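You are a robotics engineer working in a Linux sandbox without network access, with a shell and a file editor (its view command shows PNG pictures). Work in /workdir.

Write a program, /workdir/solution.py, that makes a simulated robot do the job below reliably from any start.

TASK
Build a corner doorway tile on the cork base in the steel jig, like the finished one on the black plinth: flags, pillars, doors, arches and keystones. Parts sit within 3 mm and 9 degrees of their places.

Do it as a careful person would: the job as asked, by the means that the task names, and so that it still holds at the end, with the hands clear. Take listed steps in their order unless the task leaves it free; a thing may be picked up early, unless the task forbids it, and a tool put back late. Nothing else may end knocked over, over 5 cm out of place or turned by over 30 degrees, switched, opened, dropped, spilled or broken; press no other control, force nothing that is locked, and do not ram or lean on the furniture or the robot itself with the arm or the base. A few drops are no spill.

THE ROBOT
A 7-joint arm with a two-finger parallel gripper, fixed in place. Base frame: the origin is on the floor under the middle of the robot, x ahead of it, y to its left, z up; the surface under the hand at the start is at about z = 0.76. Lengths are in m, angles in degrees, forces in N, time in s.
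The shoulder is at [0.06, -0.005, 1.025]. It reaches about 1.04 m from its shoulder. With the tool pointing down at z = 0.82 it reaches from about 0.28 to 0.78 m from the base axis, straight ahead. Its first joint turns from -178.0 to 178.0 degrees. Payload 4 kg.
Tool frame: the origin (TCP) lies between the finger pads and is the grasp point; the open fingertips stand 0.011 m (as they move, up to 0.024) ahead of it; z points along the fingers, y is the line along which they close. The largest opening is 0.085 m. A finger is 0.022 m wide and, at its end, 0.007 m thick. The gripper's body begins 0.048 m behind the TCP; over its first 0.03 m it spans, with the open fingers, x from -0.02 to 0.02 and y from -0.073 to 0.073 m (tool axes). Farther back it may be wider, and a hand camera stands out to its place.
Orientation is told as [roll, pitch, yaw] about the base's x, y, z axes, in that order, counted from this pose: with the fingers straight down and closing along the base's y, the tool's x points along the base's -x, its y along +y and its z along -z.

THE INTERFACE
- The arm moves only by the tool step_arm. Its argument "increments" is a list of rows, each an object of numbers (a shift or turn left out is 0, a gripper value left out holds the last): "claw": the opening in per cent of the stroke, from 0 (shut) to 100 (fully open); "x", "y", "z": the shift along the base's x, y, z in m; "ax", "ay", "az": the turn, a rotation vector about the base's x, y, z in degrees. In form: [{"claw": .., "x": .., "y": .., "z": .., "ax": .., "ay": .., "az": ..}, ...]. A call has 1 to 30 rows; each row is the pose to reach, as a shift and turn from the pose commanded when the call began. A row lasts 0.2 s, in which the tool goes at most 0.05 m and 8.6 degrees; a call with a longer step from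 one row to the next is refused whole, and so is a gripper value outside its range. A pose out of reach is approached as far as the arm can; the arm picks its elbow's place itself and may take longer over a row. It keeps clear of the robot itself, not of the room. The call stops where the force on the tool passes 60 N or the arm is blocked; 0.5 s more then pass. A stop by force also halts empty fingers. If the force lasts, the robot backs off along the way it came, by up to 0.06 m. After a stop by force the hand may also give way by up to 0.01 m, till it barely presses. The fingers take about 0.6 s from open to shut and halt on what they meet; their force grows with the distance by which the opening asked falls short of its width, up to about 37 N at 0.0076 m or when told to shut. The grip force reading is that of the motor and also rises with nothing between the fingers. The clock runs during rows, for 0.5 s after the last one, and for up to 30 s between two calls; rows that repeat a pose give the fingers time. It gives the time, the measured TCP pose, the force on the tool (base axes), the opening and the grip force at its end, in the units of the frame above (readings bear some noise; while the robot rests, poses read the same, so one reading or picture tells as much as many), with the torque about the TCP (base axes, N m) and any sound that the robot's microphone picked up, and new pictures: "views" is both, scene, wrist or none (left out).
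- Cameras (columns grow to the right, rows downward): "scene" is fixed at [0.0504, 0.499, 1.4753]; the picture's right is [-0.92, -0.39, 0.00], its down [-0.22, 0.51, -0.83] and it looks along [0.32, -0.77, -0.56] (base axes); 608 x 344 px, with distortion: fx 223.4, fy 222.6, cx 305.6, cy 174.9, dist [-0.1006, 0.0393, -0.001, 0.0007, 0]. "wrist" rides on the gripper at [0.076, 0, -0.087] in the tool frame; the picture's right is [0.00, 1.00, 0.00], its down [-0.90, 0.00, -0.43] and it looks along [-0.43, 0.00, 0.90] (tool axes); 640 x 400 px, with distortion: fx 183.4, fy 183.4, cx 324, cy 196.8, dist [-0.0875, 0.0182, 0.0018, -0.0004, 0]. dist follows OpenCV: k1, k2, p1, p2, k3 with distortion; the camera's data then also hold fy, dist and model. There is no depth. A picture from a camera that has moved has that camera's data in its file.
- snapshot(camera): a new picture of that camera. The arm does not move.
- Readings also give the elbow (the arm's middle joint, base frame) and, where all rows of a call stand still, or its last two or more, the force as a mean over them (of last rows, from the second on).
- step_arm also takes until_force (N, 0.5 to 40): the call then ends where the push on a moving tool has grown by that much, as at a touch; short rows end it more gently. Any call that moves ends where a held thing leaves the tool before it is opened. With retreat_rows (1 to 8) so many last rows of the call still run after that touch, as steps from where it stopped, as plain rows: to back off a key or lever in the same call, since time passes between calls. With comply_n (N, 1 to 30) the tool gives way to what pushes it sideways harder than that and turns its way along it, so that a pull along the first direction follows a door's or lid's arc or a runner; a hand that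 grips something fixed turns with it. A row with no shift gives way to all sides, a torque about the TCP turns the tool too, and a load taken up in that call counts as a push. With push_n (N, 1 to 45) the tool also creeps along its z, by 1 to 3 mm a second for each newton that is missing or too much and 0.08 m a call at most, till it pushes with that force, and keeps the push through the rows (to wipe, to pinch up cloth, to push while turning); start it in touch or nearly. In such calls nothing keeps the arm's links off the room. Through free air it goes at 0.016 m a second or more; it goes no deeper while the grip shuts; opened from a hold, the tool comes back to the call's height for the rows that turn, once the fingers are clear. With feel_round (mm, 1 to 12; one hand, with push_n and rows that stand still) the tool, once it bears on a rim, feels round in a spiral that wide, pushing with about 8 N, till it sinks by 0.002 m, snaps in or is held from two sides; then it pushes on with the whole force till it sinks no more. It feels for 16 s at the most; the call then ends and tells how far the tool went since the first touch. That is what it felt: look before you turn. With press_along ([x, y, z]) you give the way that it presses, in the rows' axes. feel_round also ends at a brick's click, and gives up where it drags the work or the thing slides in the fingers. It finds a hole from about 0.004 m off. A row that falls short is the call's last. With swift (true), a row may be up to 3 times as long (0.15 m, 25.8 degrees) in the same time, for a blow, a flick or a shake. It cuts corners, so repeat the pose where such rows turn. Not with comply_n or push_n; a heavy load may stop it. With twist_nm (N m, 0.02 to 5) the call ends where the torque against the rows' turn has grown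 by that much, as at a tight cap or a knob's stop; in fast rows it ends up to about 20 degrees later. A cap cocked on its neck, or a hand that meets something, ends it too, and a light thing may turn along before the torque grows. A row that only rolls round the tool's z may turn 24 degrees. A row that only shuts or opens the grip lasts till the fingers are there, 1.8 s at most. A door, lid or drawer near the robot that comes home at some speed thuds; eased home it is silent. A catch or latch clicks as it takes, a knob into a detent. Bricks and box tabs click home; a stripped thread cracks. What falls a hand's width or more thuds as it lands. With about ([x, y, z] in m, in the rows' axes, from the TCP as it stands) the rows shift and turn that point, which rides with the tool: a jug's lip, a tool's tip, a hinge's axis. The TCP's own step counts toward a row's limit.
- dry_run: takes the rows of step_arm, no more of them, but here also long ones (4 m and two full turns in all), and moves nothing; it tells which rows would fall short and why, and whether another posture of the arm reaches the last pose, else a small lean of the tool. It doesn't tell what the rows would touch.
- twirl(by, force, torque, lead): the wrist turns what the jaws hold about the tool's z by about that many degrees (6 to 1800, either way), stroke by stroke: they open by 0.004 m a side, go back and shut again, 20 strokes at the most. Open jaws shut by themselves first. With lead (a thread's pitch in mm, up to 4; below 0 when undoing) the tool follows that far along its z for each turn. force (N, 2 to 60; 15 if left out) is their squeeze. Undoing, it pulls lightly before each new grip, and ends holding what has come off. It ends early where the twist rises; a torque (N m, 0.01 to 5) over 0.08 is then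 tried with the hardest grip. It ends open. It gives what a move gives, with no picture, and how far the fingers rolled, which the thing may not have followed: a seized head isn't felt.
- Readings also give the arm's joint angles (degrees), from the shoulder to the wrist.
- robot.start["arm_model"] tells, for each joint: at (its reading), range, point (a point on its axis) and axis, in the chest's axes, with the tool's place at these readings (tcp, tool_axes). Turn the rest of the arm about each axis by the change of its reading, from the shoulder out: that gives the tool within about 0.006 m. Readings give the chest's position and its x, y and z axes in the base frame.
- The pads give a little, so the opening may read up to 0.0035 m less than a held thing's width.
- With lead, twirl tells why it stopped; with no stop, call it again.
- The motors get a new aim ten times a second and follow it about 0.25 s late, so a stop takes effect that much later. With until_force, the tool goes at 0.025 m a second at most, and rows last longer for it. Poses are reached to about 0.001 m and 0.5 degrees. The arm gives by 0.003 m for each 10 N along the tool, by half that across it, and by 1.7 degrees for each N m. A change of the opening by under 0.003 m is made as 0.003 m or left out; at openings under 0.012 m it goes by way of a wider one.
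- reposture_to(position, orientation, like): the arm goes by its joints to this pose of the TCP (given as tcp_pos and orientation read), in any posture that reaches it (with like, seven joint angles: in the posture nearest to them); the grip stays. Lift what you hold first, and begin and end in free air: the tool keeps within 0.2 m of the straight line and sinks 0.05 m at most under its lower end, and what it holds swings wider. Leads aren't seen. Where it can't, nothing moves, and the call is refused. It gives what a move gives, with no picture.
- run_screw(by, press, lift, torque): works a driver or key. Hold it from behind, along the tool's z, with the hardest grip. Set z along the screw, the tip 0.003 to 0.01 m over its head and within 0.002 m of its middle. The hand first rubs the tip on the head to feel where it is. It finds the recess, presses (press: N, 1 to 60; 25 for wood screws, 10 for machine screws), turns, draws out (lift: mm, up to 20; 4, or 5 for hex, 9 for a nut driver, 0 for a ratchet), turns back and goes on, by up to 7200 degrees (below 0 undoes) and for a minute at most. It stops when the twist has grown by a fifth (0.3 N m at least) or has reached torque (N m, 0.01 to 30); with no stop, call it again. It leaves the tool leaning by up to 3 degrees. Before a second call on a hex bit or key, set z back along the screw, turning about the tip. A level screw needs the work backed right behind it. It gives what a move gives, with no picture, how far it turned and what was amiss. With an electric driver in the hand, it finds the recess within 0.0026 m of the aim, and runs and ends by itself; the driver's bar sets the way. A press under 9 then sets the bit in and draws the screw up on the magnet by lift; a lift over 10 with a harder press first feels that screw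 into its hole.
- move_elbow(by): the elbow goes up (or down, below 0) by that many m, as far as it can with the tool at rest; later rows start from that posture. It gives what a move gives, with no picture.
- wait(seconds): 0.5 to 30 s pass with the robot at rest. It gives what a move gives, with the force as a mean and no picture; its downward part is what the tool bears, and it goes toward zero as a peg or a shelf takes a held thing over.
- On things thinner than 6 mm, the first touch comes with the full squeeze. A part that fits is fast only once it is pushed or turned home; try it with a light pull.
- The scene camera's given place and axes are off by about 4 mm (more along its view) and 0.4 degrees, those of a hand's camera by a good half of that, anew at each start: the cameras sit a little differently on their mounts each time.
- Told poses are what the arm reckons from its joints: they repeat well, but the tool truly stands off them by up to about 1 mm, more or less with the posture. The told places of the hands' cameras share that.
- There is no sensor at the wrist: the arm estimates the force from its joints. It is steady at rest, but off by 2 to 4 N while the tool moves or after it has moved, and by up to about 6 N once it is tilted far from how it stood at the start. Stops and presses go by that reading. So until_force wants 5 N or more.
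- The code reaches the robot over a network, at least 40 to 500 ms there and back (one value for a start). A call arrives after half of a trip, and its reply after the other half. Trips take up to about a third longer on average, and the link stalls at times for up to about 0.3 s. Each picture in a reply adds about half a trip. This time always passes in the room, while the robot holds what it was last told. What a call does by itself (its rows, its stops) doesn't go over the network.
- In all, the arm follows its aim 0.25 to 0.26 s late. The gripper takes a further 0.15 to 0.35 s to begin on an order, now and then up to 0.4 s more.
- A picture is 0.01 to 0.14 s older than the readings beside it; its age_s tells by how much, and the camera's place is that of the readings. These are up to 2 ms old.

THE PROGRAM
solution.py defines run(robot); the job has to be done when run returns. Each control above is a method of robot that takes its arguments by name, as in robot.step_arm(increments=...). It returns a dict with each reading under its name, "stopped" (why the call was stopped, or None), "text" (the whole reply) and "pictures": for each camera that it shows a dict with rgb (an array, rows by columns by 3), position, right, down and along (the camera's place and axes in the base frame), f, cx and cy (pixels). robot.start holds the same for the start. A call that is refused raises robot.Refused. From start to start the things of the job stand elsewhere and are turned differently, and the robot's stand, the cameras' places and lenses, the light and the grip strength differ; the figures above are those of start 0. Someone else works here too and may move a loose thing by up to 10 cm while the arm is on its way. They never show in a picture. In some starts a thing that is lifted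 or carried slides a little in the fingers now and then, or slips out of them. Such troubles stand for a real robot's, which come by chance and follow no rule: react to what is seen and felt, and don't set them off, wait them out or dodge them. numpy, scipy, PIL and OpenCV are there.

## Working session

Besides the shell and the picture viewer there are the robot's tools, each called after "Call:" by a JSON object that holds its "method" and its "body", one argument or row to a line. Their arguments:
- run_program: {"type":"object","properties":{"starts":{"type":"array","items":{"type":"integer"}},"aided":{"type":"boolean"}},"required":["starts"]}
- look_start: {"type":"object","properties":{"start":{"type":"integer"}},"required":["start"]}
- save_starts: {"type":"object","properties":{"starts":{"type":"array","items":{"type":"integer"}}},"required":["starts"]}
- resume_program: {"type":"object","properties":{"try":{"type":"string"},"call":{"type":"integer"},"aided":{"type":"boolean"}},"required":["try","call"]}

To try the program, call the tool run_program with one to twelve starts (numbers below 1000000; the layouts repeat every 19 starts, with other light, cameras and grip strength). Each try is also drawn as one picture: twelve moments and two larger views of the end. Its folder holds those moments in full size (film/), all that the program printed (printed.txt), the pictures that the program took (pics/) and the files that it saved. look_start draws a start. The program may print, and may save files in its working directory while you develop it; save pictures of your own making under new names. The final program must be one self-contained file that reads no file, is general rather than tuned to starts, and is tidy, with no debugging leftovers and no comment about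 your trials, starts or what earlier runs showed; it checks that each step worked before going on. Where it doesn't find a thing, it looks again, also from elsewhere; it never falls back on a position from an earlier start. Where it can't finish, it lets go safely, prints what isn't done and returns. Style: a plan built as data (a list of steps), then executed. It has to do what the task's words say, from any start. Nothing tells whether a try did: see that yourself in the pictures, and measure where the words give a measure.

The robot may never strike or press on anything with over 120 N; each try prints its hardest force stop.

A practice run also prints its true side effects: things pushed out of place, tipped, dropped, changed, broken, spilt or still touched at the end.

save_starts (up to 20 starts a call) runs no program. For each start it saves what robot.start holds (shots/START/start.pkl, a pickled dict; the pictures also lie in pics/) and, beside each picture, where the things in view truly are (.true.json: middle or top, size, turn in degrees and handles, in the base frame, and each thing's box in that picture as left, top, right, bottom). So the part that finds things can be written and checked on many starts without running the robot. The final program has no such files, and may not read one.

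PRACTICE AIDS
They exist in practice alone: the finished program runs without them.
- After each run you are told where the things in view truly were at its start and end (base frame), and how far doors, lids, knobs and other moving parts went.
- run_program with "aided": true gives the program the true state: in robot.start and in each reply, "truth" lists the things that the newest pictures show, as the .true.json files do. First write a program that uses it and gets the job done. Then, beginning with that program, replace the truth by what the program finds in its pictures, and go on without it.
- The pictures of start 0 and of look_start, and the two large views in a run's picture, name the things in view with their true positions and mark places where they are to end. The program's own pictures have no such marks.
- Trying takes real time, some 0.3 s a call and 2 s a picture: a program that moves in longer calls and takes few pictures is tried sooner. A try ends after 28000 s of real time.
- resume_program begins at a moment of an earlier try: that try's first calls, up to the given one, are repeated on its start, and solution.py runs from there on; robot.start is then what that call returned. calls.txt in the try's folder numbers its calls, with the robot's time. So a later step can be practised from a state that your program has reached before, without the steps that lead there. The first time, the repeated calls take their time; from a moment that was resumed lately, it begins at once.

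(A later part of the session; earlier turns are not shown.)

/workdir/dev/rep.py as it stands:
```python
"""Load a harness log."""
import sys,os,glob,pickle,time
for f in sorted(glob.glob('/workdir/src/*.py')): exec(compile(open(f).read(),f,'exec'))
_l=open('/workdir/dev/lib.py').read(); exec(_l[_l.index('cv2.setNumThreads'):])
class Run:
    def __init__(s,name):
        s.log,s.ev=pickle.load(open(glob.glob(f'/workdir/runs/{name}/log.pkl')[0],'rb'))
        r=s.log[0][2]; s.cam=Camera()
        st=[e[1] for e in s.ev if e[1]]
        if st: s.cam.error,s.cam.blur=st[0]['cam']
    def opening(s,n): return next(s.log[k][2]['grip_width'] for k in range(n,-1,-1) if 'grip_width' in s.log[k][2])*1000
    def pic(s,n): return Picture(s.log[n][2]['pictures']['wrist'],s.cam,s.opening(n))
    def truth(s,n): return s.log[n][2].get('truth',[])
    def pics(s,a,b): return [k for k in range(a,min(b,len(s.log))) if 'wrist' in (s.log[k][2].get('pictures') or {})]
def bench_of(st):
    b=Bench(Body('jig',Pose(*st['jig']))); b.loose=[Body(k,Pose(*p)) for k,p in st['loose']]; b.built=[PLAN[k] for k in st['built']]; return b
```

```bash
cd /workdir && export OMP_NUM_THREADS=1 OPENBLAS_NUM_THREADS=1 && (python3 dev/fake.py 107 > /tmp/l1.txt 2>&1 &); time python3 dev/fake.py 100 2 | tail; sleep 5; cat /tmp/l1.txt; grep "##\|CHANGED\|FEEL\|HIT\|LIMIT\|DROP" /tmp/fake100.txt /tmp/fake107.txt | head -20 | cut -c1-200
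```

```text
[83] first jamb flag: the held thing left the tool
[459] The tile is built.
calls 459 sim 410s real 146s cpu 146s feels 0
[411] The tile is built.
calls 411 sim 365s real 130s cpu 129s feels 0
/tmp/fake100.txt:[82 61s] DROPPED holed flag [-121.2  -99.3   18.3] [1. 0. 0.]
/tmp/fake100.txt:[83 61s] ## first jamb flag: the held thing left the tool
/tmp/fake100.txt:[83 61s] HIT holed flag [ 383.1 -427.3  814.9]
/tmp/fake100.txt:[223 182s] HIT holed flag [ 296.8 -544.3  798.4]
/tmp/fake100.txt:[267 224s]   hold CHANGED [-0.2 -0.6] -0.3 to seat [-0.4 -0.3 30.6] 
/tmp/fake100.txt:[380 345s]   hold CHANGED [ 0.1 -0.8] 0.3 to seat [-0.3 -0.1 45.5] 
/tmp/fake100.txt:[402 366s]   hold CHANGED [-0.2 -0.9] -0.9 to seat [ 0.1 -0.3 30.3] 
/tmp/fake100.txt:[419 379s] HIT finished sample tile [ 481.8 -588.4  807.6]
/tmp/fake100.txt:[420 380s] HIT finished sample tile [ 481.5 -588.8  807.7]
/tmp/fake100.txt:[422 381s] HIT finished sample tile [ 481.5 -588.8  794. ]
/tmp/fake100.txt:[423 381s] HIT finished sample tile [ 481.5 -588.8  809.9]
/tmp/fake100.txt:[425 384s]   hold CHANGED [-0.  -1.3] -1.3 to seat [121.5  30.1 -69.7] 
/tmp/fake100.txt:[459 410s] ## The tile is built.
/tmp/fake107.txt:[130 106s]   hold CHANGED [ 0.1 -0.9] 1.4 to seat [-0.2 -0.5 34. ] 
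/tmp/fake107.txt:[173 139s] HIT holed flag [ 453.3 -245.6  798.4]
/tmp/fake107.txt:[194 156s]   hold CHANGED [-0.5 -0.6] -0.5 to seat [ 0.4 -0.7 30.8] 
/tmp/fake107.txt:[240 204s]   hold CHANGED [-0.4 -0.7] -0.8 to seat [-0.2 -0.2 30.2] 
/tmp/fake107.txt:[308 276s]   hold CHANGED [ 0.2 -0.5] 0.5 to seat [ 0.2 -0.1 45.6] 
/tmp/fake107.txt:[330 295s]   hold CHANGED [ 0.1 -0.6] 0.5 to seat [ 0.5 -0.6 45.6] 
/tmp/fake107.txt:[411 365s] ## The tile is built.
real	2m27.154s
user	2m21.477s
sys	0m4.227s
```

Call:
{"method": "run_program", "body": {
  "starts": [300,301,302,303,304,305],
  "aided": true
}}

```text
start 300: the program ran to its end; ended at 1511 s after 961 calls; force stops 0; side effects: none; picture: runs/016_start300/film.png
truly, at the start (base frame, m): holed floor flag middle [0.505, -0.21, 0.764], turned 98.0 degrees; holed floor flag middle [0.419, -0.297, 0.764], turned 66.0 degrees; holed floor flag middle [0.715, -0.256, 0.764], turned -35.0 degrees; plain floor flag middle [0.557, -0.113, 0.764], turned -15.0 degrees; corner pillar middle [0.582, -0.254, 0.798], turned -73.0 degrees; door jamb middle [0.605, -0.217, 0.788], turned 49.0 degrees; door jamb middle [0.356, -0.363, 0.788], turned 6.0 degrees; plank door middle [0.329, -0.511, 0.795], turned -116.0 degrees; plank door middle [0.291, -0.492, 0.795], turned -116.0 degrees; stone arch middle [0.33, -0.415, 0.774], turned -40.0 degrees; stone arch middle [0.434, -0.503, 0.774], turned 27.0 degrees; ochre keystone middle [0.463, -0.441, 0.768], turned -77.0 degrees; ochre keystone middle [0.666, -0.288, 0.768], turned -135.0 degrees; finished sample tile middle [0.728, -0.127, 0.818], turned -135.0 degrees; steel tile jig middle [0.527, -0.357, 0.777], turned -135.0 degrees
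truly, at the end (base frame, m): holed floor flag middle [0.527, -0.33, 0.776], turned -46.0 degrees; holed floor flag middle [0.526, -0.384, 0.776], turned 135.0 degrees; holed floor flag middle [0.554, -0.357, 0.776], turned -134.0 degrees; plain floor flag middle [0.5, -0.357, 0.776], turned -135.0 degrees; corner pillar middle [0.567, -0.357, 0.819], turned -135.0 degrees; door jamb middle [0.526, -0.397, 0.809], turned -135.0 degrees; door jamb middle [0.526, -0.317, 0.809], turned 135.0 degrees; plank door middle [0.546, -0.377, 0.811], turned -135.0 degrees; plank door middle [0.291, -0.492, 0.795], turned -116.0 degrees; stone arch middle [0.33, -0.415, 0.774], turned -40.0 degrees; stone arch middle [0.434, -0.503, 0.774], turned 27.0 degrees; ochre keystone middle [0.463, -0.441, 0.768], turned -77.0 degrees; ochre keystone middle [0.666, -0.288, 0.768], turned -135.0 degrees; steel tile jig middle [0.527, -0.357, 0.777], turned -135.0 degrees; rough plaster cast middle [0.608, -0.467, 0.766], turned -135.0 degrees; stirring rod middle [0.594, -0.558, 0.763], turned -45.0 degrees
[270] second door: no door is in sight
[302] second door: no door is in sight
[334] second door: no door is in sight
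[367] second door: no door is in sight
[563] first jamb flag: no holed flag is in sight
[761] first jamb flag: no holed flag is in sight
[959] first jamb flag: no holed flag is in sight
[960] Stopped: DEV LIMIT.
[961] Not done: first jamb flag, second door, first arch, second arch, first keystone, second keystone
calls 961 sim 1511s real 1922s cpu 438s feels 1

start 301: the program ran to its end; ended at 1261 s after 578 calls; force stops 0; side effects: none; picture: runs/016_start301/film.png
truly, at the start (base frame, m): holed floor flag middle [0.236, -0.418, 0.764], turned -4.0 degrees; holed floor flag middle [0.377, -0.661, 0.764], turned -118.0 degrees; holed floor flag middle [0.471, -0.657, 0.764], turned 69.0 degrees; plain floor flag middle [0.394, -0.417, 0.764], turned -26.0 degrees; corner pillar middle [0.126, -0.469, 0.798], turned -109.0 degrees; door jamb middle [-0.115, -0.44, 0.788], turned 53.0 degrees; door jamb middle [0.076, -0.649, 0.788], turned -40.0 degrees; plank door middle [-0.058, -0.581, 0.795], turned -170.0 degrees; plank door middle [-0.065, -0.54, 0.795], turned -170.0 degrees; stone arch middle [0.341, -0.483, 0.774], turned -148.0 degrees; stone arch middle [0.056, -0.466, 0.774], turned -144.0 degrees; ochre keystone middle [0.42, -0.604, 0.768], turned 122.0 degrees; ochre keystone middle [0.467, -0.41, 0.768], turned 8.0 degrees; steel tile jig middle [0.22, -0.575, 0.777], turned 180.0 degrees; finished sample tile middle [0.525, -0.555, 0.818], turned 180.0 degrees
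truly, at the end (base frame, m): holed floor flag middle [0.201, -0.594, 0.776], turned 90.0 degrees; holed floor flag middle [0.239, -0.556, 0.776], turned -90.0 degrees; holed floor flag middle [0.239, -0.594, 0.776], turned -180.0 degrees; plain floor flag middle [0.201, -0.556, 0.776], turned -180.0 degrees; corner pillar middle [0.249, -0.604, 0.819], turned 180.0 degrees; door jamb middle [0.248, -0.547, 0.809], turned 90.0 degrees; door jamb middle [0.191, -0.604, 0.809], turned -180.0 degrees; plank door middle [0.22, -0.604, 0.811], turned 180.0 degrees; plank door middle [0.249, -0.575, 0.811], turned -90.0 degrees; stone arch middle [0.212, -0.603, 0.843], turned 180.0 degrees; stone arch middle [0.249, -0.567, 0.843], turned 90.0 degrees; ochre keystone middle [0.249, -0.575, 0.853], turned 90.0 degrees; ochre keystone middle [0.219, -0.603, 0.853], turned 0.0 degrees; steel tile jig middle [0.22, -0.575, 0.777], turned 180.0 degrees; rough plaster cast middle [0.2, -0.71, 0.766], turned 180.0 degrees; slotted parts holder middle [-0.062, -0.56, 0.769], turned -169.0 degrees
[144] second jamb flag: a loose part has moved
[487] second keystone: a part has left its place
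[577] Stopped: the holed flag lies where the fingers cannot take it.
[578] Not done: corner flag, first door
calls 578 sim 1261s real 1843s cpu 633s feels 1

start 302: the program ran to its end; ended at 940 s after 470 calls; force stops 0; side effects: none; picture: runs/016_start302/film.png
truly, at the start (base frame, m): holed floor flag middle [0.407, -0.36, 0.764], turned -29.0 degrees; holed floor flag middle [0.443, -0.604, 0.764], turned 70.0 degrees; holed floor flag middle [0.203, -0.34, 0.764], turned 78.0 degrees; plain floor flag middle [0.397, -0.457, 0.764], turned -87.0 degrees; corner pillar middle [0.008, -0.345, 0.798], turned -83.0 degrees; door jamb middle [0.406, -0.294, 0.788], turned 78.0 degrees; door jamb middle [0.423, -0.506, 0.788], turned 46.0 degrees; plank door middle [0.074, -0.489, 0.795], turned -176.0 degrees; plank door middle [0.071, -0.447, 0.795], turned -176.0 degrees; stone arch middle [0.164, -0.428, 0.774], turned -99.0 degrees; stone arch middle [-0.011, -0.41, 0.774], turned 15.0 degrees; ochre keystone middle [0.336, -0.339, 0.768], turned 56.0 degrees; ochre keystone middle [0.468, -0.409, 0.768], turned 29.0 degrees; finished sample tile middle [0.575, -0.455, 0.818], turned -180.0 degrees; steel tile jig middle [0.27, -0.475, 0.777], turned -180.0 degrees; rough plaster cast middle [0.25, -0.61, 0.766], turned -180.0 degrees
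truly, at the end (base frame, m): holed floor flag middle [0.289, -0.455, 0.776], turned -89.0 degrees; holed floor flag middle [0.289, -0.493, 0.776], turned -179.0 degrees; holed floor flag middle [0.251, -0.493, 0.776], turned 91.0 degrees; plain floor flag middle [0.251, -0.455, 0.776], turned -180.0 degrees; corner pillar middle [0.299, -0.502, 0.819], turned -179.0 degrees; door jamb middle [0.298, -0.446, 0.809], turned 90.0 degrees; door jamb middle [0.242, -0.503, 0.809], turned -180.0 degrees; plank door middle [0.271, -0.502, 0.811], turned -180.0 degrees; stone arch middle [0.262, -0.503, 0.843], turned -180.0 degrees; stone arch middle [0.299, -0.466, 0.843], turned 91.0 degrees; ochre keystone middle [0.27, -0.502, 0.853], turned 0.0 degrees; ochre keystone middle [0.299, -0.474, 0.853], turned -89.0 degrees; steel tile jig middle [0.27, -0.474, 0.777], turned -179.0 degrees; slotted parts holder middle [0.072, -0.468, 0.769], turned -176.0 degrees; rough plaster cast middle [0.25, -0.61, 0.766], turned -180.0 degrees; stirring rod middle [0.175, -0.665, 0.763], turned -90.0 degrees
[69] inner flag: stopped in row 5: the held thing left the tool; the commanded pose is now the measured one
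[70] inner flag: the plain flag is not in the fingers as it should be
[470] The tile is built.
calls 470 sim 939s real 1370s cpu 237s feels 7

start 303: the program ran to its end; ended at 1700 s after 979 calls; force stops 0; side effects: none; picture: runs/016_start303/film.png
truly, at the start (base frame, m): holed floor flag middle [0.672, -0.185, 0.764], turned -41.0 degrees; holed floor flag middle [0.644, -0.072, 0.764], turned 93.0 degrees; holed floor flag middle [0.404, -0.313, 0.764], turned -112.0 degrees; plain floor flag middle [0.786, -0.13, 0.764], turned -62.0 degrees; corner pillar middle [0.326, -0.371, 0.798], turned 21.0 degrees; door jamb middle [0.26, -0.39, 0.788], turned 5.0 degrees; door jamb middle [0.646, -0.251, 0.788], turned -74.0 degrees; plank door middle [0.314, -0.272, 0.795], turned -127.0 degrees; plank door middle [0.28, -0.246, 0.795], turned -127.0 degrees; stone arch middle [0.219, -0.347, 0.774], turned 126.0 degrees; stone arch middle [0.384, -0.4, 0.774], turned 23.0 degrees; ochre keystone middle [0.527, -0.088, 0.768], turned -63.0 degrees; ochre keystone middle [0.584, -0.109, 0.768], turned 41.0 degrees; finished sample tile middle [0.728, 0.014, 0.818], turned -135.0 degrees; steel tile jig middle [0.527, -0.216, 0.777], turned -135.0 degrees; slotted parts holder middle [0.297, -0.259, 0.769], turned -127.0 degrees
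truly, at the end (base frame, m): holed floor flag middle [0.527, -0.188, 0.776], turned -46.0 degrees; holed floor flag middle [0.554, -0.216, 0.776], turned -135.0 degrees; holed floor flag middle [0.527, -0.243, 0.776], turned 135.0 degrees; plain floor flag middle [0.5, -0.215, 0.776], turned -135.0 degrees; corner pillar middle [0.567, -0.215, 0.819], turned -135.0 degrees; door jamb middle [0.527, -0.255, 0.809], turned -134.0 degrees; door jamb middle [0.527, -0.175, 0.809], turned 135.0 degrees; plank door middle [0.331, -0.284, 0.795], turned -137.0 degrees; plank door middle [0.548, -0.235, 0.811], turned -135.0 degrees; stone arch middle [0.219, -0.347, 0.774], turned 126.0 degrees; stone arch middle [0.384, -0.4, 0.774], turned 23.0 degrees; ochre keystone middle [0.527, -0.088, 0.768], turned -63.0 degrees; ochre keystone middle [0.584, -0.109, 0.768], turned 41.0 degrees; steel tile jig middle [0.527, -0.215, 0.777], turned -135.0 degrees; rough plaster cast middle [0.608, -0.325, 0.766], turned -135.0 degrees; stirring rod middle [0.594, -0.417, 0.763], turned -45.0 degrees
[62] inner flag: stopped in row 4: the held thing left the tool; the commanded pose is now the measured one
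[148] first jamb flag: stopped in row 8: the held thing left the tool; the commanded pose is now the measured one
[149] first jamb flag: the holed flag is not in the fingers as it should be
[389] second door: no door is in sight
[577] first jamb flag: no holed flag is in sight
[779] first jamb flag: no holed flag is in sight
[977] first jamb flag: no holed flag is in sight
[978] Stopped: DEV LIMIT.
[979] Not done: first jamb flag, second door, first arch, second arch, first keystone, second keystone
calls 979 sim 1700s real 2135s cpu 466s feels 4

start 304: the program ran to its end; ended at 1386 s after 585 calls; force stops 0; side effects: none; picture: runs/016_start304/film.png
truly, at the start (base frame, m): holed floor flag middle [0.737, -0.218, 0.764], turned -71.0 degrees; holed floor flag middle [0.372, -0.244, 0.764], turned 50.0 degrees; holed floor flag middle [0.651, -0.204, 0.764], turned -179.0 degrees; plain floor flag middle [0.445, -0.176, 0.764], turned -29.0 degrees; corner pillar middle [0.288, -0.418, 0.798], turned 59.0 degrees; door jamb middle [0.421, -0.369, 0.788], turned -46.0 degrees; door jamb middle [0.315, -0.385, 0.788], turned 18.0 degrees; plank door middle [0.38, -0.479, 0.795], turned -174.0 degrees; plank door middle [0.375, -0.437, 0.795], turned -174.0 degrees; stone arch middle [0.625, -0.089, 0.774], turned 121.0 degrees; stone arch middle [0.259, -0.355, 0.774], turned 82.0 degrees; ochre keystone middle [0.591, -0.175, 0.768], turned -66.0 degrees; ochre keystone middle [0.665, -0.317, 0.768], turned -60.0 degrees; finished sample tile middle [0.728, -0.056, 0.818], turned -135.0 degrees; steel tile jig middle [0.527, -0.286, 0.777], turned -135.0 degrees
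truly, at the end (base frame, m): holed floor flag middle [0.554, -0.287, 0.776], turned -135.0 degrees; holed floor flag middle [0.527, -0.259, 0.776], turned -46.0 degrees; holed floor flag middle [0.527, -0.313, 0.776], turned 134.0 degrees; plain floor flag middle [0.5, -0.287, 0.776], turned -135.0 degrees; corner pillar middle [0.567, -0.286, 0.819], turned -135.0 degrees; door jamb middle [0.527, -0.327, 0.809], turned -135.0 degrees; door jamb middle [0.527, -0.246, 0.809], turned 135.0 degrees; plank door middle [0.548, -0.266, 0.811], turned 134.0 degrees; plank door middle [0.547, -0.306, 0.811], turned -135.0 degrees; stone arch middle [0.542, -0.312, 0.843], turned -135.0 degrees; stone arch middle [0.542, -0.261, 0.843], turned 135.0 degrees; ochre keystone middle [0.547, -0.306, 0.853], turned 45.0 degrees; ochre keystone middle [0.548, -0.267, 0.853], turned -45.0 degrees; steel tile jig middle [0.527, -0.286, 0.777], turned -135.0 degrees; slotted parts holder middle [0.378, -0.457, 0.769], turned -174.0 degrees; rough plaster cast middle [0.608, -0.396, 0.766], turned -135.0 degrees
[323] second door: the second door does not sit right
[493] second keystone: a part has left its place
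[583] corner flag: no holed flag is in sight
[584] Stopped: DEV LIMIT.
[585] Not done: corner flag, first jamb, second door
calls 585 sim 1386s real 2348s cpu 934s feels 1

start 305: the program ran to its end; ended at 785 s after 436 calls; force stops 0; side effects: none; picture: runs/016_start305/film.png
truly, at the start (base frame, m): holed floor flag middle [0.534, -0.145, 0.764], turned -102.0 degrees; holed floor flag middle [0.419, -0.24, 0.764], turned -73.0 degrees; holed floor flag middle [0.676, -0.164, 0.764], turned 103.0 degrees; plain floor flag middle [0.58, -0.022, 0.764], turned -27.0 degrees; corner pillar middle [0.47, -0.165, 0.798], turned 75.0 degrees; door jamb middle [0.294, -0.296, 0.788], turned -108.0 degrees; door jamb middle [0.309, -0.528, 0.788], turned -168.0 degrees; plank door middle [0.378, -0.427, 0.795], turned -137.0 degrees; plank door middle [0.349, -0.397, 0.795], turned -137.0 degrees; stone arch middle [0.439, -0.362, 0.774], turned 77.0 degrees; stone arch middle [0.219, -0.414, 0.774], turned 62.0 degrees; ochre keystone middle [0.574, -0.095, 0.768], turned -175.0 degrees; ochre keystone middle [0.356, -0.293, 0.768], turned 81.0 degrees; slotted parts holder middle [0.364, -0.412, 0.769], turned -137.0 degrees; single doorway tile middle [0.357, -0.605, 0.789], turned -135.0 degrees; grey floor tile middle [0.297, -0.665, 0.764], turned -130.0 degrees
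truly, at the end (base frame, m): holed floor flag middle [0.527, -0.259, 0.776], turned -45.0 degrees; holed floor flag middle [0.527, -0.314, 0.776], turned 135.0 degrees; holed floor flag middle [0.554, -0.286, 0.776], turned -135.0 degrees; plain floor flag middle [0.5, -0.286, 0.776], turned -135.0 degrees; corner pillar middle [0.568, -0.286, 0.819], turned -135.0 degrees; door jamb middle [0.527, -0.327, 0.809], turned -135.0 degrees; door jamb middle [0.527, -0.246, 0.809], turned 135.0 degrees; plank door middle [0.548, -0.307, 0.811], turned -135.0 degrees; plank door middle [0.548, -0.266, 0.811], turned -45.0 degrees; stone arch middle [0.542, -0.312, 0.843], turned -136.0 degrees; stone arch middle [0.542, -0.261, 0.843], turned 135.0 degrees; ochre keystone middle [0.548, -0.266, 0.853], turned 134.0 degrees; ochre keystone middle [0.548, -0.307, 0.853], turned 45.0 degrees; steel tile jig middle [0.527, -0.286, 0.777], turned -135.0 degrees; slotted parts holder middle [0.363, -0.412, 0.769], turned -137.0 degrees; rough plaster cast middle [0.608, -0.396, 0.766], turned -135.0 degrees
[322] second arch: the arch is not where it was
[436] The tile is built.
calls 436 sim 785s real 923s cpu 132s feels 2
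```

```bash
cd /workdir && sed -n '/== first door/,$p' runs/016_start300/diag.txt | cut -c1-170 | head -64
```

```text
[242 392s] == first door 0.1s at [248. -32.  35.] r 577 up [0. 0. 1.] slack 7 direct
[248 401s]   examine q 0.50 moved [ 0.6 -0.4  0. ] 1.3 truth d [ 0.2 -0.2  0.6] yaw -1.0 tilt 0
[254 407s]   took w 6.1 hold-nominal [-0.2  0.  -0.1]
[256 413s]   jig q 0.86 [ 0.2 -0.  -0.2] -0.1 z -0.3
[256 413s]   hold same [ 0. -0.] 0.0 to seat [-0.5  0.3 92.7] truth d [0.2 0.2 1.2] yaw 0.5 tilt 0
[268 430s]   jig q 0.81 [ 0.3  0.3 -0.6] 0.2 z -1.0
[268 430s]   sits first door q 0.60 [ 0.3  0.3 -0.6] 1.5 truth d [-0.6  0.1  1.5] yaw -0.1 tilt 0
[270 434s] ## second door: no door is in sight
[302 466s]   jig q 0.84 [-0.1 -0.4  0. ] -0.1 z 0.0
[302 466s]   sits inner flag q 0.84 [ 0.1 -0.9 -1.5] 1.0 
[302 466s]   sits first jamb flag q 0.64 [ 0.2 -1.6 -2.8] 9.7 
[302 466s]   sits second jamb flag q 0.77 [ 0.5 -0.2 -1.3] 3.0 
[302 466s]   sits corner flag q 0.66 [ 0.8 -0.4 -2. ] 6.6 
[302 466s]   sits corner pillar q 0.64 [-0.1 -0.4 -1.3] 1.9 
[302 466s]   sits first jamb q 0.62 [-0.4 -0.6 -1.3] 3.9 
[302 466s]   sits second jamb q 0.65 [ 0.1 -0.1 -1.3] 2.9 
[302 466s]   sits first door q 0.27 [ 0.5  0.6 -2. ] 2.2 
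[302 466s]   sits second door q -2.04 [-0.3 -3.3 -3. ] 2.0 
[302 466s] survey 12s cpu missing ['door'] built 8 cam [ 0.8  1.7 -1.5 -0.2  0.1 -0. ] 0.95 []
[302 466s] ## second door: no door is in sight
[334 512s]   jig q 0.85 [-0.1  0.   0. ] 0.0 z 0.0
[334 512s]   sits inner flag q 0.83 [ 0.3 -0.7 -0.9] 0.8 
[334 512s]   sits first jamb flag q 0.66 [-0.  -1.6 -2. ] 10.9 
[334 512s]   sits second jamb flag q 0.75 [ 0.8  0.1 -1.2] 1.5 
[334 512s]   sits corner flag q 0.66 [ 1.  -0.5 -2.3] 7.8 
[334 512s]   sits corner pillar q 0.66 [ 0.  -0.4 -1.2] 1.5 
[334 512s]   sits first jamb q 0.63 [-0.3 -0.6 -1.4] 3.5 
[334 512s]   sits second jamb q 0.64 [ 0.5  0.2 -1.4] 2.8 
[334 512s]   sits first door q 0.28 [ 1.1  0.9 -2. ] 2.3 
[334 512s]   sits second door q -1.95 [-0.1 -3.3 -3.3] 2.4 
[334 512s] survey 12s cpu missing ['door'] built 8 cam [ 0.8  1.7 -1.5 -0.2  0.1 -0. ] 0.95 []
[334 512s] ## second door: no door is in sight
[367 562s]   jig q 0.85 [-0.2 -0.2  0. ] -0.0 z 0.0
[367 562s]   sits inner flag q 0.85 [-0.1 -0.7 -0.9] 0.9 
[367 562s]   sits first jamb flag q 0.63 [ 0.1 -1.4 -3.2] 10.3 
[367 562s]   sits second jamb flag q 0.77 [ 0.4 -0.2 -0.9] 2.0 
[367 562s]   sits corner flag q 0.67 [ 0.9 -0.6 -2. ] 6.9 
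[367 562s]   sits corner pillar q 0.67 [-0.  -0.3 -0.9] 1.3 
[367 562s]   sits first jamb q 0.63 [-0.4 -0.3 -1. ] 3.8 
[367 562s]   sits second jamb q 0.65 [ 0.2 -0.1 -1.3] 2.4 
[367 562s]   sits first door q 0.28 [ 0.7  1.  -1.5] 2.6 
[367 562s]   sits second door q -2.00 [-0.  -3.6 -3.1] 1.9 
[367 562s] survey 12s cpu missing ['door'] built 8 cam [ 0.8  1.7 -1.5 -0.2  0.1 -0. ] 0.95 []
[367 562s] ## second door: no door is in sight
[399 607s]   jig q 0.85 [0.3 0.1 0. ] 0.0 z 0.0
[399 607s]   sits inner flag q 0.84 [-0.  -1.  -1.5] 1.0 
[399 607s]   sits first jamb flag q 0.63 [ 0.3 -1.1 -2.6] 12.4 
[399 607s]   sits second jamb flag q 0.77 [ 0.4 -0.4 -1.1] 3.1 
[399 607s]   sits corner flag q 0.65 [ 1.3 -0.2 -1.5] 4.5 
[399 607s]   sits corner pillar q 0.67 [ 0.  -0.3 -0.9] 1.7 
[399 607s]   sits first jamb q 0.62 [-0.3 -0.5 -1.3] 3.3 
[399 607s]   sits second jamb q 0.64 [ 0.4 -0.1 -1.3] 3.1 
[399 607s]   sits first door q 0.39 [ 0.7  1.4 -1.8] 3.5 
[399 607s]     id holed flag q 0.47 g 3707 [422. 181.   4.] [0. 0. 1.]
[399 607s]     id holed flag q 0.46 g 4063 [421.  96.   4.] [0. 0. 1.]
[399 607s]     id holed flag q 0.33 g 1980 [341. 179.   4.] [0. 0. 1.]
[399 607s]     id holed flag q 0.48 g 4087 [352.  95.   4.] [0. 0. 1.]
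[399 607s]     id holed flag q 0.46 g 3691 [422. 181.   4.] [0. 0. 1.]
[399 607s]     id holed flag q 0.45 g 4016 [421.  96.   4.] [0. 0. 1.]
[399 607s]     id holed flag q 0.45 g 3717 [436. 112.   4.] [0. 0. 1.]
[399 607s]     id holed flag q 0.45 g 4050 [421.  96.   4.] [0. 0. 1.]
[399 607s]     id holed flag q 0.45 g 4026 [421.  96.   4.] [0. 0. 1.]
[399 607s]     id holed flag q 0.41 g 3637 [419. 111.   4.] [0. 0. 1.]
[399 607s]     id holed flag q 0.33 g 1968 [340. 179.   4.] [0. 0. 1.]
```

```bash
cd /workdir && sed -n '/== second keystone/,$p' runs/016_start301/diag.txt | cut -c1-150 | head -42; for s in 300 301 302 303 304 305; do grep -h "sits.*truth" runs/016_start$s/diag.txt | sed 's/truth.*//; s/.*sits//' | tr -s ' ' | tr '\n' ';' | sed 's/first/1/g; s/second/2/g; s/ q / /g'; echo; done
```

```text
[440 810s] == second keystone 0.7s at [-200.   29.    8.] r 702 up [0. 0. 1.] slack 7 turn: close [1. 0. 0.] slants 0 0 -> up [0. 0. 1.] at [-150.  -6
[446 820s]   examine q 0.86 moved [0.4 0.  0. ] 0.3 truth d [-1.2 -1.3  0. ] yaw 0.4 tilt 0
[450 826s]   took w 17.5 hold-nominal [0.1 0.  0.7]
[452 829s]   hold same [0. 0.] -0.0 to seat [120.9  59.8 -70.4] truth d [-0.8 -1.5  0.8] yaw 0.4 tilt 0
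[456 835s] == second keystone 0.1s at [-150.  -60.    8.] r 600 up [0. 0. 1.] slack 7 direct
[462 845s]   examine q 0.87 moved [-0.4  0.4  0. ] 0.3 truth d [-0.2 -1.6  0. ] yaw 0.3 tilt 0
[468 852s]   took w 20.8 hold-nominal [ 0.5  0.  -0.2]
[470 857s]   jig q 0.86 [ 0.5 -0.5  0.1] -0.2 z -0.3
[470 857s]   hold same [ 0. -0.] 0.0 to seat [-0.   0.1 29.6] truth d [-1.4 -1.1  0.7] yaw -0.1 tilt 0
[479 874s]   jig q 0.86 [-0.4  0.4  0.2] 0.1 z -0.1
[479 874s]   sits second keystone q 0.89 [-0.1  0.6  0.4] 3.2 truth d [-0.1 -1.5  0.1] yaw 0.1 tilt 0
[487 887s]   jig q 0.86 [ 0.1  0.  -0.9] -0.0 z -1.0
[487 887s]   sits inner flag q 0.87 [ 0.4 -0.7 -0.7] 3.5 
[487 887s]   sits first jamb flag q 0.72 [ 0.2 -1.  -0.6] 7.0 
[487 887s]   sits second jamb flag q 0.73 [ 0.8 -0.  -1.5] 1.8 
[487 887s]   sits corner flag q 0.64 [-0.3 -0.1 -5.9] 2.2 
[487 887s]   sits corner pillar q 0.67 [ 0.2  0.2 -0.9] 1.7 
[487 887s]   sits first jamb q 0.53 [-0.3 -0.  -0.2] 5.8 
[487 887s]   sits second jamb q 0.55 [-0.3  0.4 -1. ] 2.5 
[487 887s]   sits first door q 0.52 [ 2.5 -3.   5.5] 2.9 
[487 887s]   sits second door q 0.57 [-0.8 -0.4 -2.1] 3.9 
[487 887s]   sits first arch q 0.67 [ 0.2  0.1 -0.5] 1.1 
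[487 887s]   sits second arch q 0.74 [-0.7 -0.  -0.3] 1.0 
[487 887s]   sits first keystone q 0.80 [ 0.1 -0.6 -0.6] 1.9 
[487 887s]   sits second keystone q 0.86 [-0.7  0.5 -0.4] 2.6 
[487 887s] ## second keystone: a part has left its place
[519 931s]   jig q 0.84 [-0.2 -0.1  0. ] -0.0 z 0.0
[519 931s]   sits inner flag q 0.86 [ 0.2 -1.  -1.4] 1.4 
[519 931s]   sits first jamb flag q 0.63 [-1.4 -0.9 -2.2] 8.8 
[519 931s]   sits second jamb flag q 0.68 [ 1.1  0.1 -2.4] 9.9 
[519 931s]   sits corner flag q 0.50 [-0.7 -0.6 -4.7] 12.1 
[519 931s]   sits corner pillar q 0.66 [ 0.2  0.2 -1.3] 1.3 
[519 931s]   sits first jamb q 0.43 [-0.9  0.3 -2.2] 4.5 
[519 931s]   sits second jamb q 0.56 [ 0.1 -0.3 -0.2] 4.2 
[519 931s]   suspects [-14.  18.  24.] [-45. -20.  21.] [51. 29. 12.] [-167.   82.    6.] [ -4. -30.  23.] [-19. -17.  41.]
[519 931s]     id door q 0.41 g 894 [ 7. 34. 22.] [-1.  0.  0.]
[528 964s]   sits inner flag q 0.86 [ 0.  -0.6 -0.7] 6.6 
[528 964s]   sits first jamb flag q 0.63 [-1.  -0.7 -1.5] 3.4 
[528 964s]   sits second jamb flag q 0.67 [-0.2 -0.3 -2.3] 7.1 
[528 964s]   sits corner flag q 0.58 [-0.8  0.  -4.6] 7.1 
[528 964s]   sits corner pillar q 0.57 [ 0.   0.  -1.4] 1.5 
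[528 964s]   sits first jamb q 0.40 [-0.8  0.1 -1.1] 3.3 
 inner flag 0.81 [ 0.4 -0.6 0. ] 0.7 ; 1 jamb flag 0.81 [ 0.3 -0.8 0.4] 2.1 ; 2 jamb flag 0.83 [-0.1 -0.3 -0.3] 1.2 ; corner flag 0.86 [ 0.4 -0. -0.2] 1.0 ; corner pillar 0.68 [-0.6 0.1 -0.6] 0.5 ; 1 jamb 0.69 [ 0.1 -0.4 0.6] 1.0 ; 2 jamb 0.68 [0.7 0.2 0.4] 2.5 ; 1 door 0.60 [ 0.3 0.3 -0.6] 1.5 ;
 inner flag 0.86 [ 0.2 -0.5 -0.3] 0.6 ; 1 jamb flag 0.83 [-0.5 -0.4 0. ] 2.3 ; 2 jamb flag 0.86 [0.3 0.2 0.3] 0.8 ; corner flag 0.87 [ 0.6 -0.7 0.3] 2.5 ; corner pillar 0.67 [-0.4 -0.2 -0.4] 0.4 ; 1 jamb 0.71 [-0.1 0. 0.6] 2.0 ; 2 jamb 0.69 [0.5 0.9 0.1] 2.4 ; 1 door 0.63 [ 0.5 0.7 -1.5] 1.4 ; 2 door 0.57 [0.6 0.3 2.1] 2.4 ; 2 door 0.57 [ 0.6 -0.1 1.9] 1.4 ; 2 door 0.57 [ 0.5 -0.1 1.6] 1.4 ; 1 arch 0.78 [ 0.1 -0.3 0.7] 0.9 ; 2 arch 0.83 [0. 0.1 0.3] 1.4 ; 1 keystone 0.84 [ 0.4 -0.5 0.2] 4.6 ; 2 keystone 0.89 [-0.1 0.6 0.4] 3.2 ; 1 jamb 0.53 [-2. -0.8 -0.6] 6.6 ; corner pillar 0.54 [-0.5 0.1 -2.4] 1.9 ; 1 jamb 0.46 [-3.8 -3.3 2.1] 13.0 ;
 inner flag 0.80 [-0. -0.6 -0.4] 0.7 ; 1 jamb flag 0.78 [ 0.3 -0.8 -0.1] 2.0 ; 2 jamb flag 0.79 [ 0.3 -0.4 0.3] 0.5 ; corner flag 0.81 [ 0.2 -0.3 0.1] 1.3 ; corner pillar 0.59 [-0.1 -0.3 -0.1] 1.1 ; 1 jamb 0.61 [-0.4 -0.1 0.4] 1.0 ; 2 jamb 0.60 [0.4 0.6 0.1] 2.5 ; 1 door 0.60 [-0.7 -0.2 0.3] 0.8 ; 2 door 0.51 [1.2 0.2 2.4] 3.1 ; 2 door 0.51 [ 1.2 -0. 1.9] 1.9 ; 2 door 0.52 [ 1.2 -0. 2.1] 2.0 ; 1 arch 0.69 [-0.5 0.5 -0.1] 1.1 ; 2 arch 0.75 [-0.1 0.6 -0. ] 1.5 ; 1 keystone 0.76 [-0.2 -0.1 0.5] 5.1 ; 2 keystone 0.83 [-0.4 0. 0. ] 2.5 ;
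 inner flag 0.86 [ 0. -0.4 -0.3] 0.6 ; 1 jamb flag 0.84 [ 0.3 -0.5 0.1] 1.3 ; 2 jamb flag 0.85 [-0.4 -0.4 0. ] 0.5 ; corner flag 0.88 [ 0.3 -0.1 -0.3] 0.5 ; corner pillar 0.71 [-0.6 -0.1 -0.3] 0.3 ; 1 jamb 0.74 [-0.1 -0. 0.4] 1.2 ; 2 jamb 0.74 [0.1 0.8 0.1] 2.1 ; 1 door 0.70 [-0.7 0.2 0.6] 0.7 ;
 inner flag 0.83 [ 0.5 0. -0.3] 0.4 ; 1 jamb flag 0.81 [-0.3 -0.5 0.1] 1.9 ; 2 jamb flag 0.82 [-0.3 -0.2 0. ] 1.7 ; corner flag 0.85 [ 0.5 -0.4 0.1] 1.0 ; corner pillar 0.68 [ 0.2 -0.3 0. ] 0.7 ; 1 jamb 0.65 [-0.1 0.4 0.1] 1.3 ; 2 jamb 0.72 [0.1 0.2 0.4] 1.8 ; 1 door 0.64 [-0.2 -0.3 0.7] 1.9 ; 2 door 0.55 [ 1. -0.8 2.9] 2.2 ; 2 door 0.54 [ 1.1 -0.6 3. ] 2.0 ; 2 door 0.56 [ 0.9 -0.6 2.7] 2.4 ; corner pillar 0.41 [0.4 0. 0.3] 0.8 ; 1 jamb 0.58 [-0.5 -0.2 -1. ] 3.0 ; 1 door 0.41 [ 0.9 -1.3 0.5] 3.3 ; 1 jamb 0.56 [0.4 0.3 0.1] 0.9 ; 1 arch -0.78 [-0.6 1.2 0.3] 5.9 ; 1 arch 0.74 [0. 0.1 0.5] 0.6 ; 2 arch 0.80 [0.2 0.4 0.6] 1.2 ; 1 keystone 0.80 [-0.5 -0.7 0.9] 3.7 ; 2 keystone 0.88 [0.3 0.9 0.6] 3.8 ; corner pillar 0.50 [-0.1 -1.3 -1.1] 3.2 ; 2 jamb 0.36 [ 0.5 1.7 -2.4] 8.5 ; 1 jamb 0.56 [ 0.4 2. -4.2] 9.1 ;
 inner flag 0.84 [ 0.3 -0.5 -0.4] 0.7 ; 1 jamb flag 0.83 [-0. -0.1 -0.4] 2.4 ; 2 jamb flag 0.84 [-0.3 -0.2 -0.2] 0.5 ; corner flag 0.86 [ 0.1 -0.2 -0.1] 1.0 ; corner pillar 0.67 [-0.5 -0.1 -0.3] 0.9 ; 1 jamb 0.72 [ 0.2 -0.1 -0. ] 1.0 ; 2 jamb 0.73 [ 0.4 0.7 -0.3] 2.0 ; 1 door 0.64 [-0.6 0.5 -0.2] 2.8 ; 2 door 0.57 [0.5 0. 1.7] 2.5 ; 2 door 0.57 [0. 0.2 0.8] 2.5 ; 1 arch 0.76 [-0.1 -0.1 0.2] 0.3 ; 2 arch 0.82 [0.5 0.6 0.4] 1.3 ; 1 keystone 0.82 [-0.8 0.5 0.7] 7.0 ; 2 keystone 0.88 [0.1 0.9 0.3] 4.4 ;
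```

```bash
cd /workdir && export OMP_NUM_THREADS=1 OPENBLAS_NUM_THREADS=1 && grep "survey" runs/016_start30[035]/diag.txt | cut -c1-150 | head -14; grep -h "examine" runs/016_start30?/diag.txt | awk '{print $5}' | sort | uniq -c | head -8 | tr '\n' ' '; sed -n '/== second arch/,+8p' runs/016_start305/diag.txt | cut -c1-170 | head -30; python3 dev/resurvey.py 016_start300 0 | grep -v "flag\|keystone"
```

```text
runs/016_start300/diag.txt:[50 68s] survey 130s cpu missing ['door'] built 0 cam [ 0.8  1.7 -1.5 -0.2  0.1 -0. ] 0.95 []
runs/016_start300/diag.txt:[302 466s] survey 12s cpu missing ['door'] built 8 cam [ 0.8  1.7 -1.5 -0.2  0.1 -0. ] 0.95 []
runs/016_start300/diag.txt:[334 512s] survey 12s cpu missing ['door'] built 8 cam [ 0.8  1.7 -1.5 -0.2  0.1 -0. ] 0.95 []
runs/016_start300/diag.txt:[367 562s] survey 12s cpu missing ['door'] built 8 cam [ 0.8  1.7 -1.5 -0.2  0.1 -0. ] 0.95 []
runs/016_start300/diag.txt:[563 879s] survey 91s cpu missing ['holed flag'] built 7 cam [ 0.8  1.7 -1.5 -0.2  0.1 -0. ] 0.95 []
runs/016_start300/diag.txt:[761 1192s] survey 81s cpu missing ['holed flag'] built 7 cam [ 0.8  1.7 -1.5 -0.2  0.1 -0. ] 0.95 []
runs/016_start300/diag.txt:[959 1505s] survey 68s cpu missing ['holed flag'] built 7 cam [ 0.8  1.7 -1.5 -0.2  0.1 -0. ] 0.95 []
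runs/016_start303/diag.txt:[50 70s] survey 108s cpu missing ['door'] built 0 cam [ 0.1 -2.3  1.8  0.2  0.  -0. ] 1.10 []
runs/016_start303/diag.txt:[95 157s] survey 50s cpu missing ['door'] built 0 cam [ 0.1 -2.3  1.8  0.2  0.  -0. ] 1.10 []
runs/016_start303/diag.txt:[181 306s] survey 15s cpu missing ['door'] built 1 cam [ 0.1 -2.3  1.8  0.2  0.  -0. ] 1.10 []
runs/016_start303/diag.txt:[577 1014s] survey 82s cpu missing ['holed flag'] built 7 cam [ 0.1 -2.3  1.8  0.2  0.  -0. ] 1.10 []
runs/016_start303/diag.txt:[779 1353s] survey 86s cpu missing ['holed flag'] built 7 cam [ 0.1 -2.3  1.8  0.2  0.  -0. ] 1.10 []
runs/016_start303/diag.txt:[977 1695s] survey 87s cpu missing ['holed flag'] built 7 cam [ 0.1 -2.3  1.8  0.2  0.  -0. ] 1.10 []
runs/016_start305/diag.txt:[50 73s] survey 61s cpu missing [] built 0 cam [-0.2  2.   6.2 -0.   0.3 -0.1] 1.10 []
      1 -0.01       1 0.50       2 0.51       2 0.52       3 0.53       1 0.54       1 0.57       1 0.62 [316 583s] == second arch 0.1s at [ 307. -128.   14.] r 443 up [0. 0. 1.] slack 7 direct
[322 593s]   examine q -0.01 moved [-0.6  0.4  0. ] 0.3 truth d [ 62.3 -25.5   0.6] yaw 7.7 tilt 0
[322 593s] ## second arch: the arch is not where it was
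[354 634s]   jig q 0.86 [0.5 0.1 0. ] -0.2 z 0.0
[354 634s]   sits inner flag q 0.86 [ 0.3 -0.4 -0.6] 1.2 
[354 634s]   sits first jamb flag q 0.66 [-0.1 -0.4 -3. ] 9.4 
[354 634s]   sits second jamb flag q 0.70 [ 1.2 -0.3 -1.7] 8.8 
[354 634s]   sits corner flag q 0.64 [-0.6  0.1 -1.2] 9.9 
[354 634s]   sits corner pillar q 0.69 [-0.1 -0.1 -0.4] 0.4 
[354 634s] == second arch 0.1s at [282. -67.  13.] r 491 up [0. 0. 1.] slack 7 direct
[360 660s]   examine q 0.80 moved [-0.2  0.1  0. ] 0.2 truth d [ 0.9 -0.3  0.6] yaw 0.5 tilt 0
[363 665s]   took w 19.2 hold-nominal [0.6 0.  0.7]
[365 671s]   jig q 0.85 [ 0.2 -0.1  0.2] -0.0 z 0.2
[365 671s]   hold same [-0.  0.] 0.0 to seat [ 0.1  0.4 44.5] truth d [-0.1  0.1 -0. ] yaw 0.8 tilt 0
[376 690s]   jig q 0.84 [-0.3  0.  -0.4] -0.1 z -0.2
[376 690s]   sits second arch q 0.82 [0.5 0.6 0.4] 1.3 truth d [ 0.3 -0.4  0.8] yaw 0.1 tilt 0
[378 692s] == first keystone 0.1s at [ 126. -116.    8.] r 416 up [0. 0. 1.] slack 7 direct
[384 702s]   examine q 0.86 moved [-0.3  0.   0. ] 0.4 truth d [0.7 0.1 0. ] yaw -179.7 tilt 0
   arch q 0.84 at [180. -98.  13.] up [0. 0. 1.] tilt 0/0 err 0.6
   arch q 0.84 at [169.  38.  13.] up [0. 0. 1.] tilt 0/0 err 0.8
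   jamb q 0.79 at [ 125. -117.   28.] up [0. 0. 1.] tilt 0/0 err 0.8
   holder q 0.78 at [255. -52.   9.] up [0. 0. 1.] tilt 0/0 err 0.9
   pillar q 0.75 at [-111.  -34.   38.] up [0. 0. 1.] tilt 0/0 err 1.4
   jamb q 0.57 at [-154.  -44.   28.] up [0. 0. 1.] tilt 0/0 err 1.1
   door q 0.60 at [248. -32.  34.] up [0. 0. 1.] tilt 0/0 err 1.1
   jamb q 0.73 at [-154.  -44.   28.] up [0. 0. 1.] tilt 0/0 err 0.9
   jamb q 0.57 at [-154.  -44.   28.] up [0. 0. 1.] tilt 0/0 err 1.1
   jamb q 0.37 at [-275.   -5.   28.] up [0. 0. 1.] tilt 0/0 err 126.4
   jamb q 0.37 at [-223.  234.   28.] up [0. 0. 1.] tilt 0/0 err 286.2
   jamb q 0.37 at [-224.  234.   28.] up [0. 0. 1.] tilt 0/0 err 286.4
   jamb q 0.37 at [-223.  234.   28.] up [0. 0. 1.] tilt 0/0 err 286.0
   jamb q 0.35 at [411. 174.  28.] up [0. 0. 1.] tilt 0/0 err 407.7
   jamb q 0.34 at [-277.  -38.   28.] up [0. 0. 1.] tilt 0/0 err 121.9
   jamb q 0.34 at [-276.  -37.   28.] up [0. 0. 1.] tilt 0/0 err 121.7
   jamb q 0.34 at [-275.   -4.   28.] up [0. 0. 1.] tilt 0/0 err 126.4
   jamb q 0.34 at [-277.  -37.   28.] up [0. 0. 1.] tilt 0/0 err 122.0
   jamb q 0.34 at [-276.  -37.   28.] up [0. 0. 1.] tilt 0/0 err 121.6
   jamb q 0.34 at [-276.   -4.   28.] up [0. 0. 1.] tilt 0/0 err 127.0
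   jamb q 0.33 at [-10. 104.  28.] up [0. 0. 1.] tilt 0/0 err 206.4
   jamb q 0.32 at [  1. 142.  28.] up [0. 0. 1.] tilt 0/0 err 242.6
   jamb q 0.32 at [ 41. 104.  28.] up [0. 0. 1.] tilt 0/0 err 236.0
   jamb q 0.32 at [335. 123.  28.] up [0. 0. 1.] tilt 0/0 err 319.0
   jamb q 0.32 at [325. 122.  28.] up [0. 0. 1.] tilt 0/0 err 311.8
   jamb q 0.32 at [326. 121.  28.] up [0. 0. 1.] tilt 0/0 err 311.9
   jamb q 0.32 at [-301.  -52.   28.] up [0. 0. 1.] tilt 0/0 err 146.1
   jamb q 0.32 at [325. 122.  28.] up [0. 0. 1.] tilt 0/0 err 311.9
   jamb q 0.31 at [-11. 142.  28.] up [0. 0. 1.] tilt 0/0 err 234.9
   jamb q 0.31 at [-10. 142.  28.] up [0. 0. 1.] tilt 0/0 err 235.1
   jamb q 0.31 at [-12. 105.  28.] up [0. 0. 1.] tilt 0/0 err 206.3
   jamb q 0.31 at [ 14. 142.  28.] up [0. 0. 1.] tilt 0/0 err 251.3
   jamb q 0.31 at [ 42. 104.  28.] up [0. 0. 1.] tilt 0/0 err 235.5
   jamb q 0.31 at [ 42. 141.  28.] up [0. 0. 1.] tilt 0/0 err 269.8
   jamb q 0.31 at [ 41. 104.  28.] up [0. 0. 1.] tilt 0/0 err 236.3
   jamb q 0.31 at [ 41. 133.  28.] up [0. 0. 1.] tilt 0/0 err 263.1
   jamb q 0.31 at [-279.  -52.   28.] up [0. 0. 1.] tilt 0/0 err 124.0
   jamb q 0.31 at [341. 123.  28.] up [0. 0. 1.] tilt 0/0 err 322.9
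   jamb q 0.30 at [411.  90.  28.] up [0. 0. 1.] tilt 0/0 err 353.6
   jamb q 0.30 at [-302.    9.   28.] up [0. 0. 1.] tilt 0/0 err 156.4
   jamb q 0.30 at [ 42. 143.  28.] up [0. 0. 1.] tilt 0/0 err 271.4
   jamb q 0.30 at [410.  90.  28.] up [0. 0. 1.] tilt 0/0 err 353.2
missing ['door'] 113.29452466964722
```

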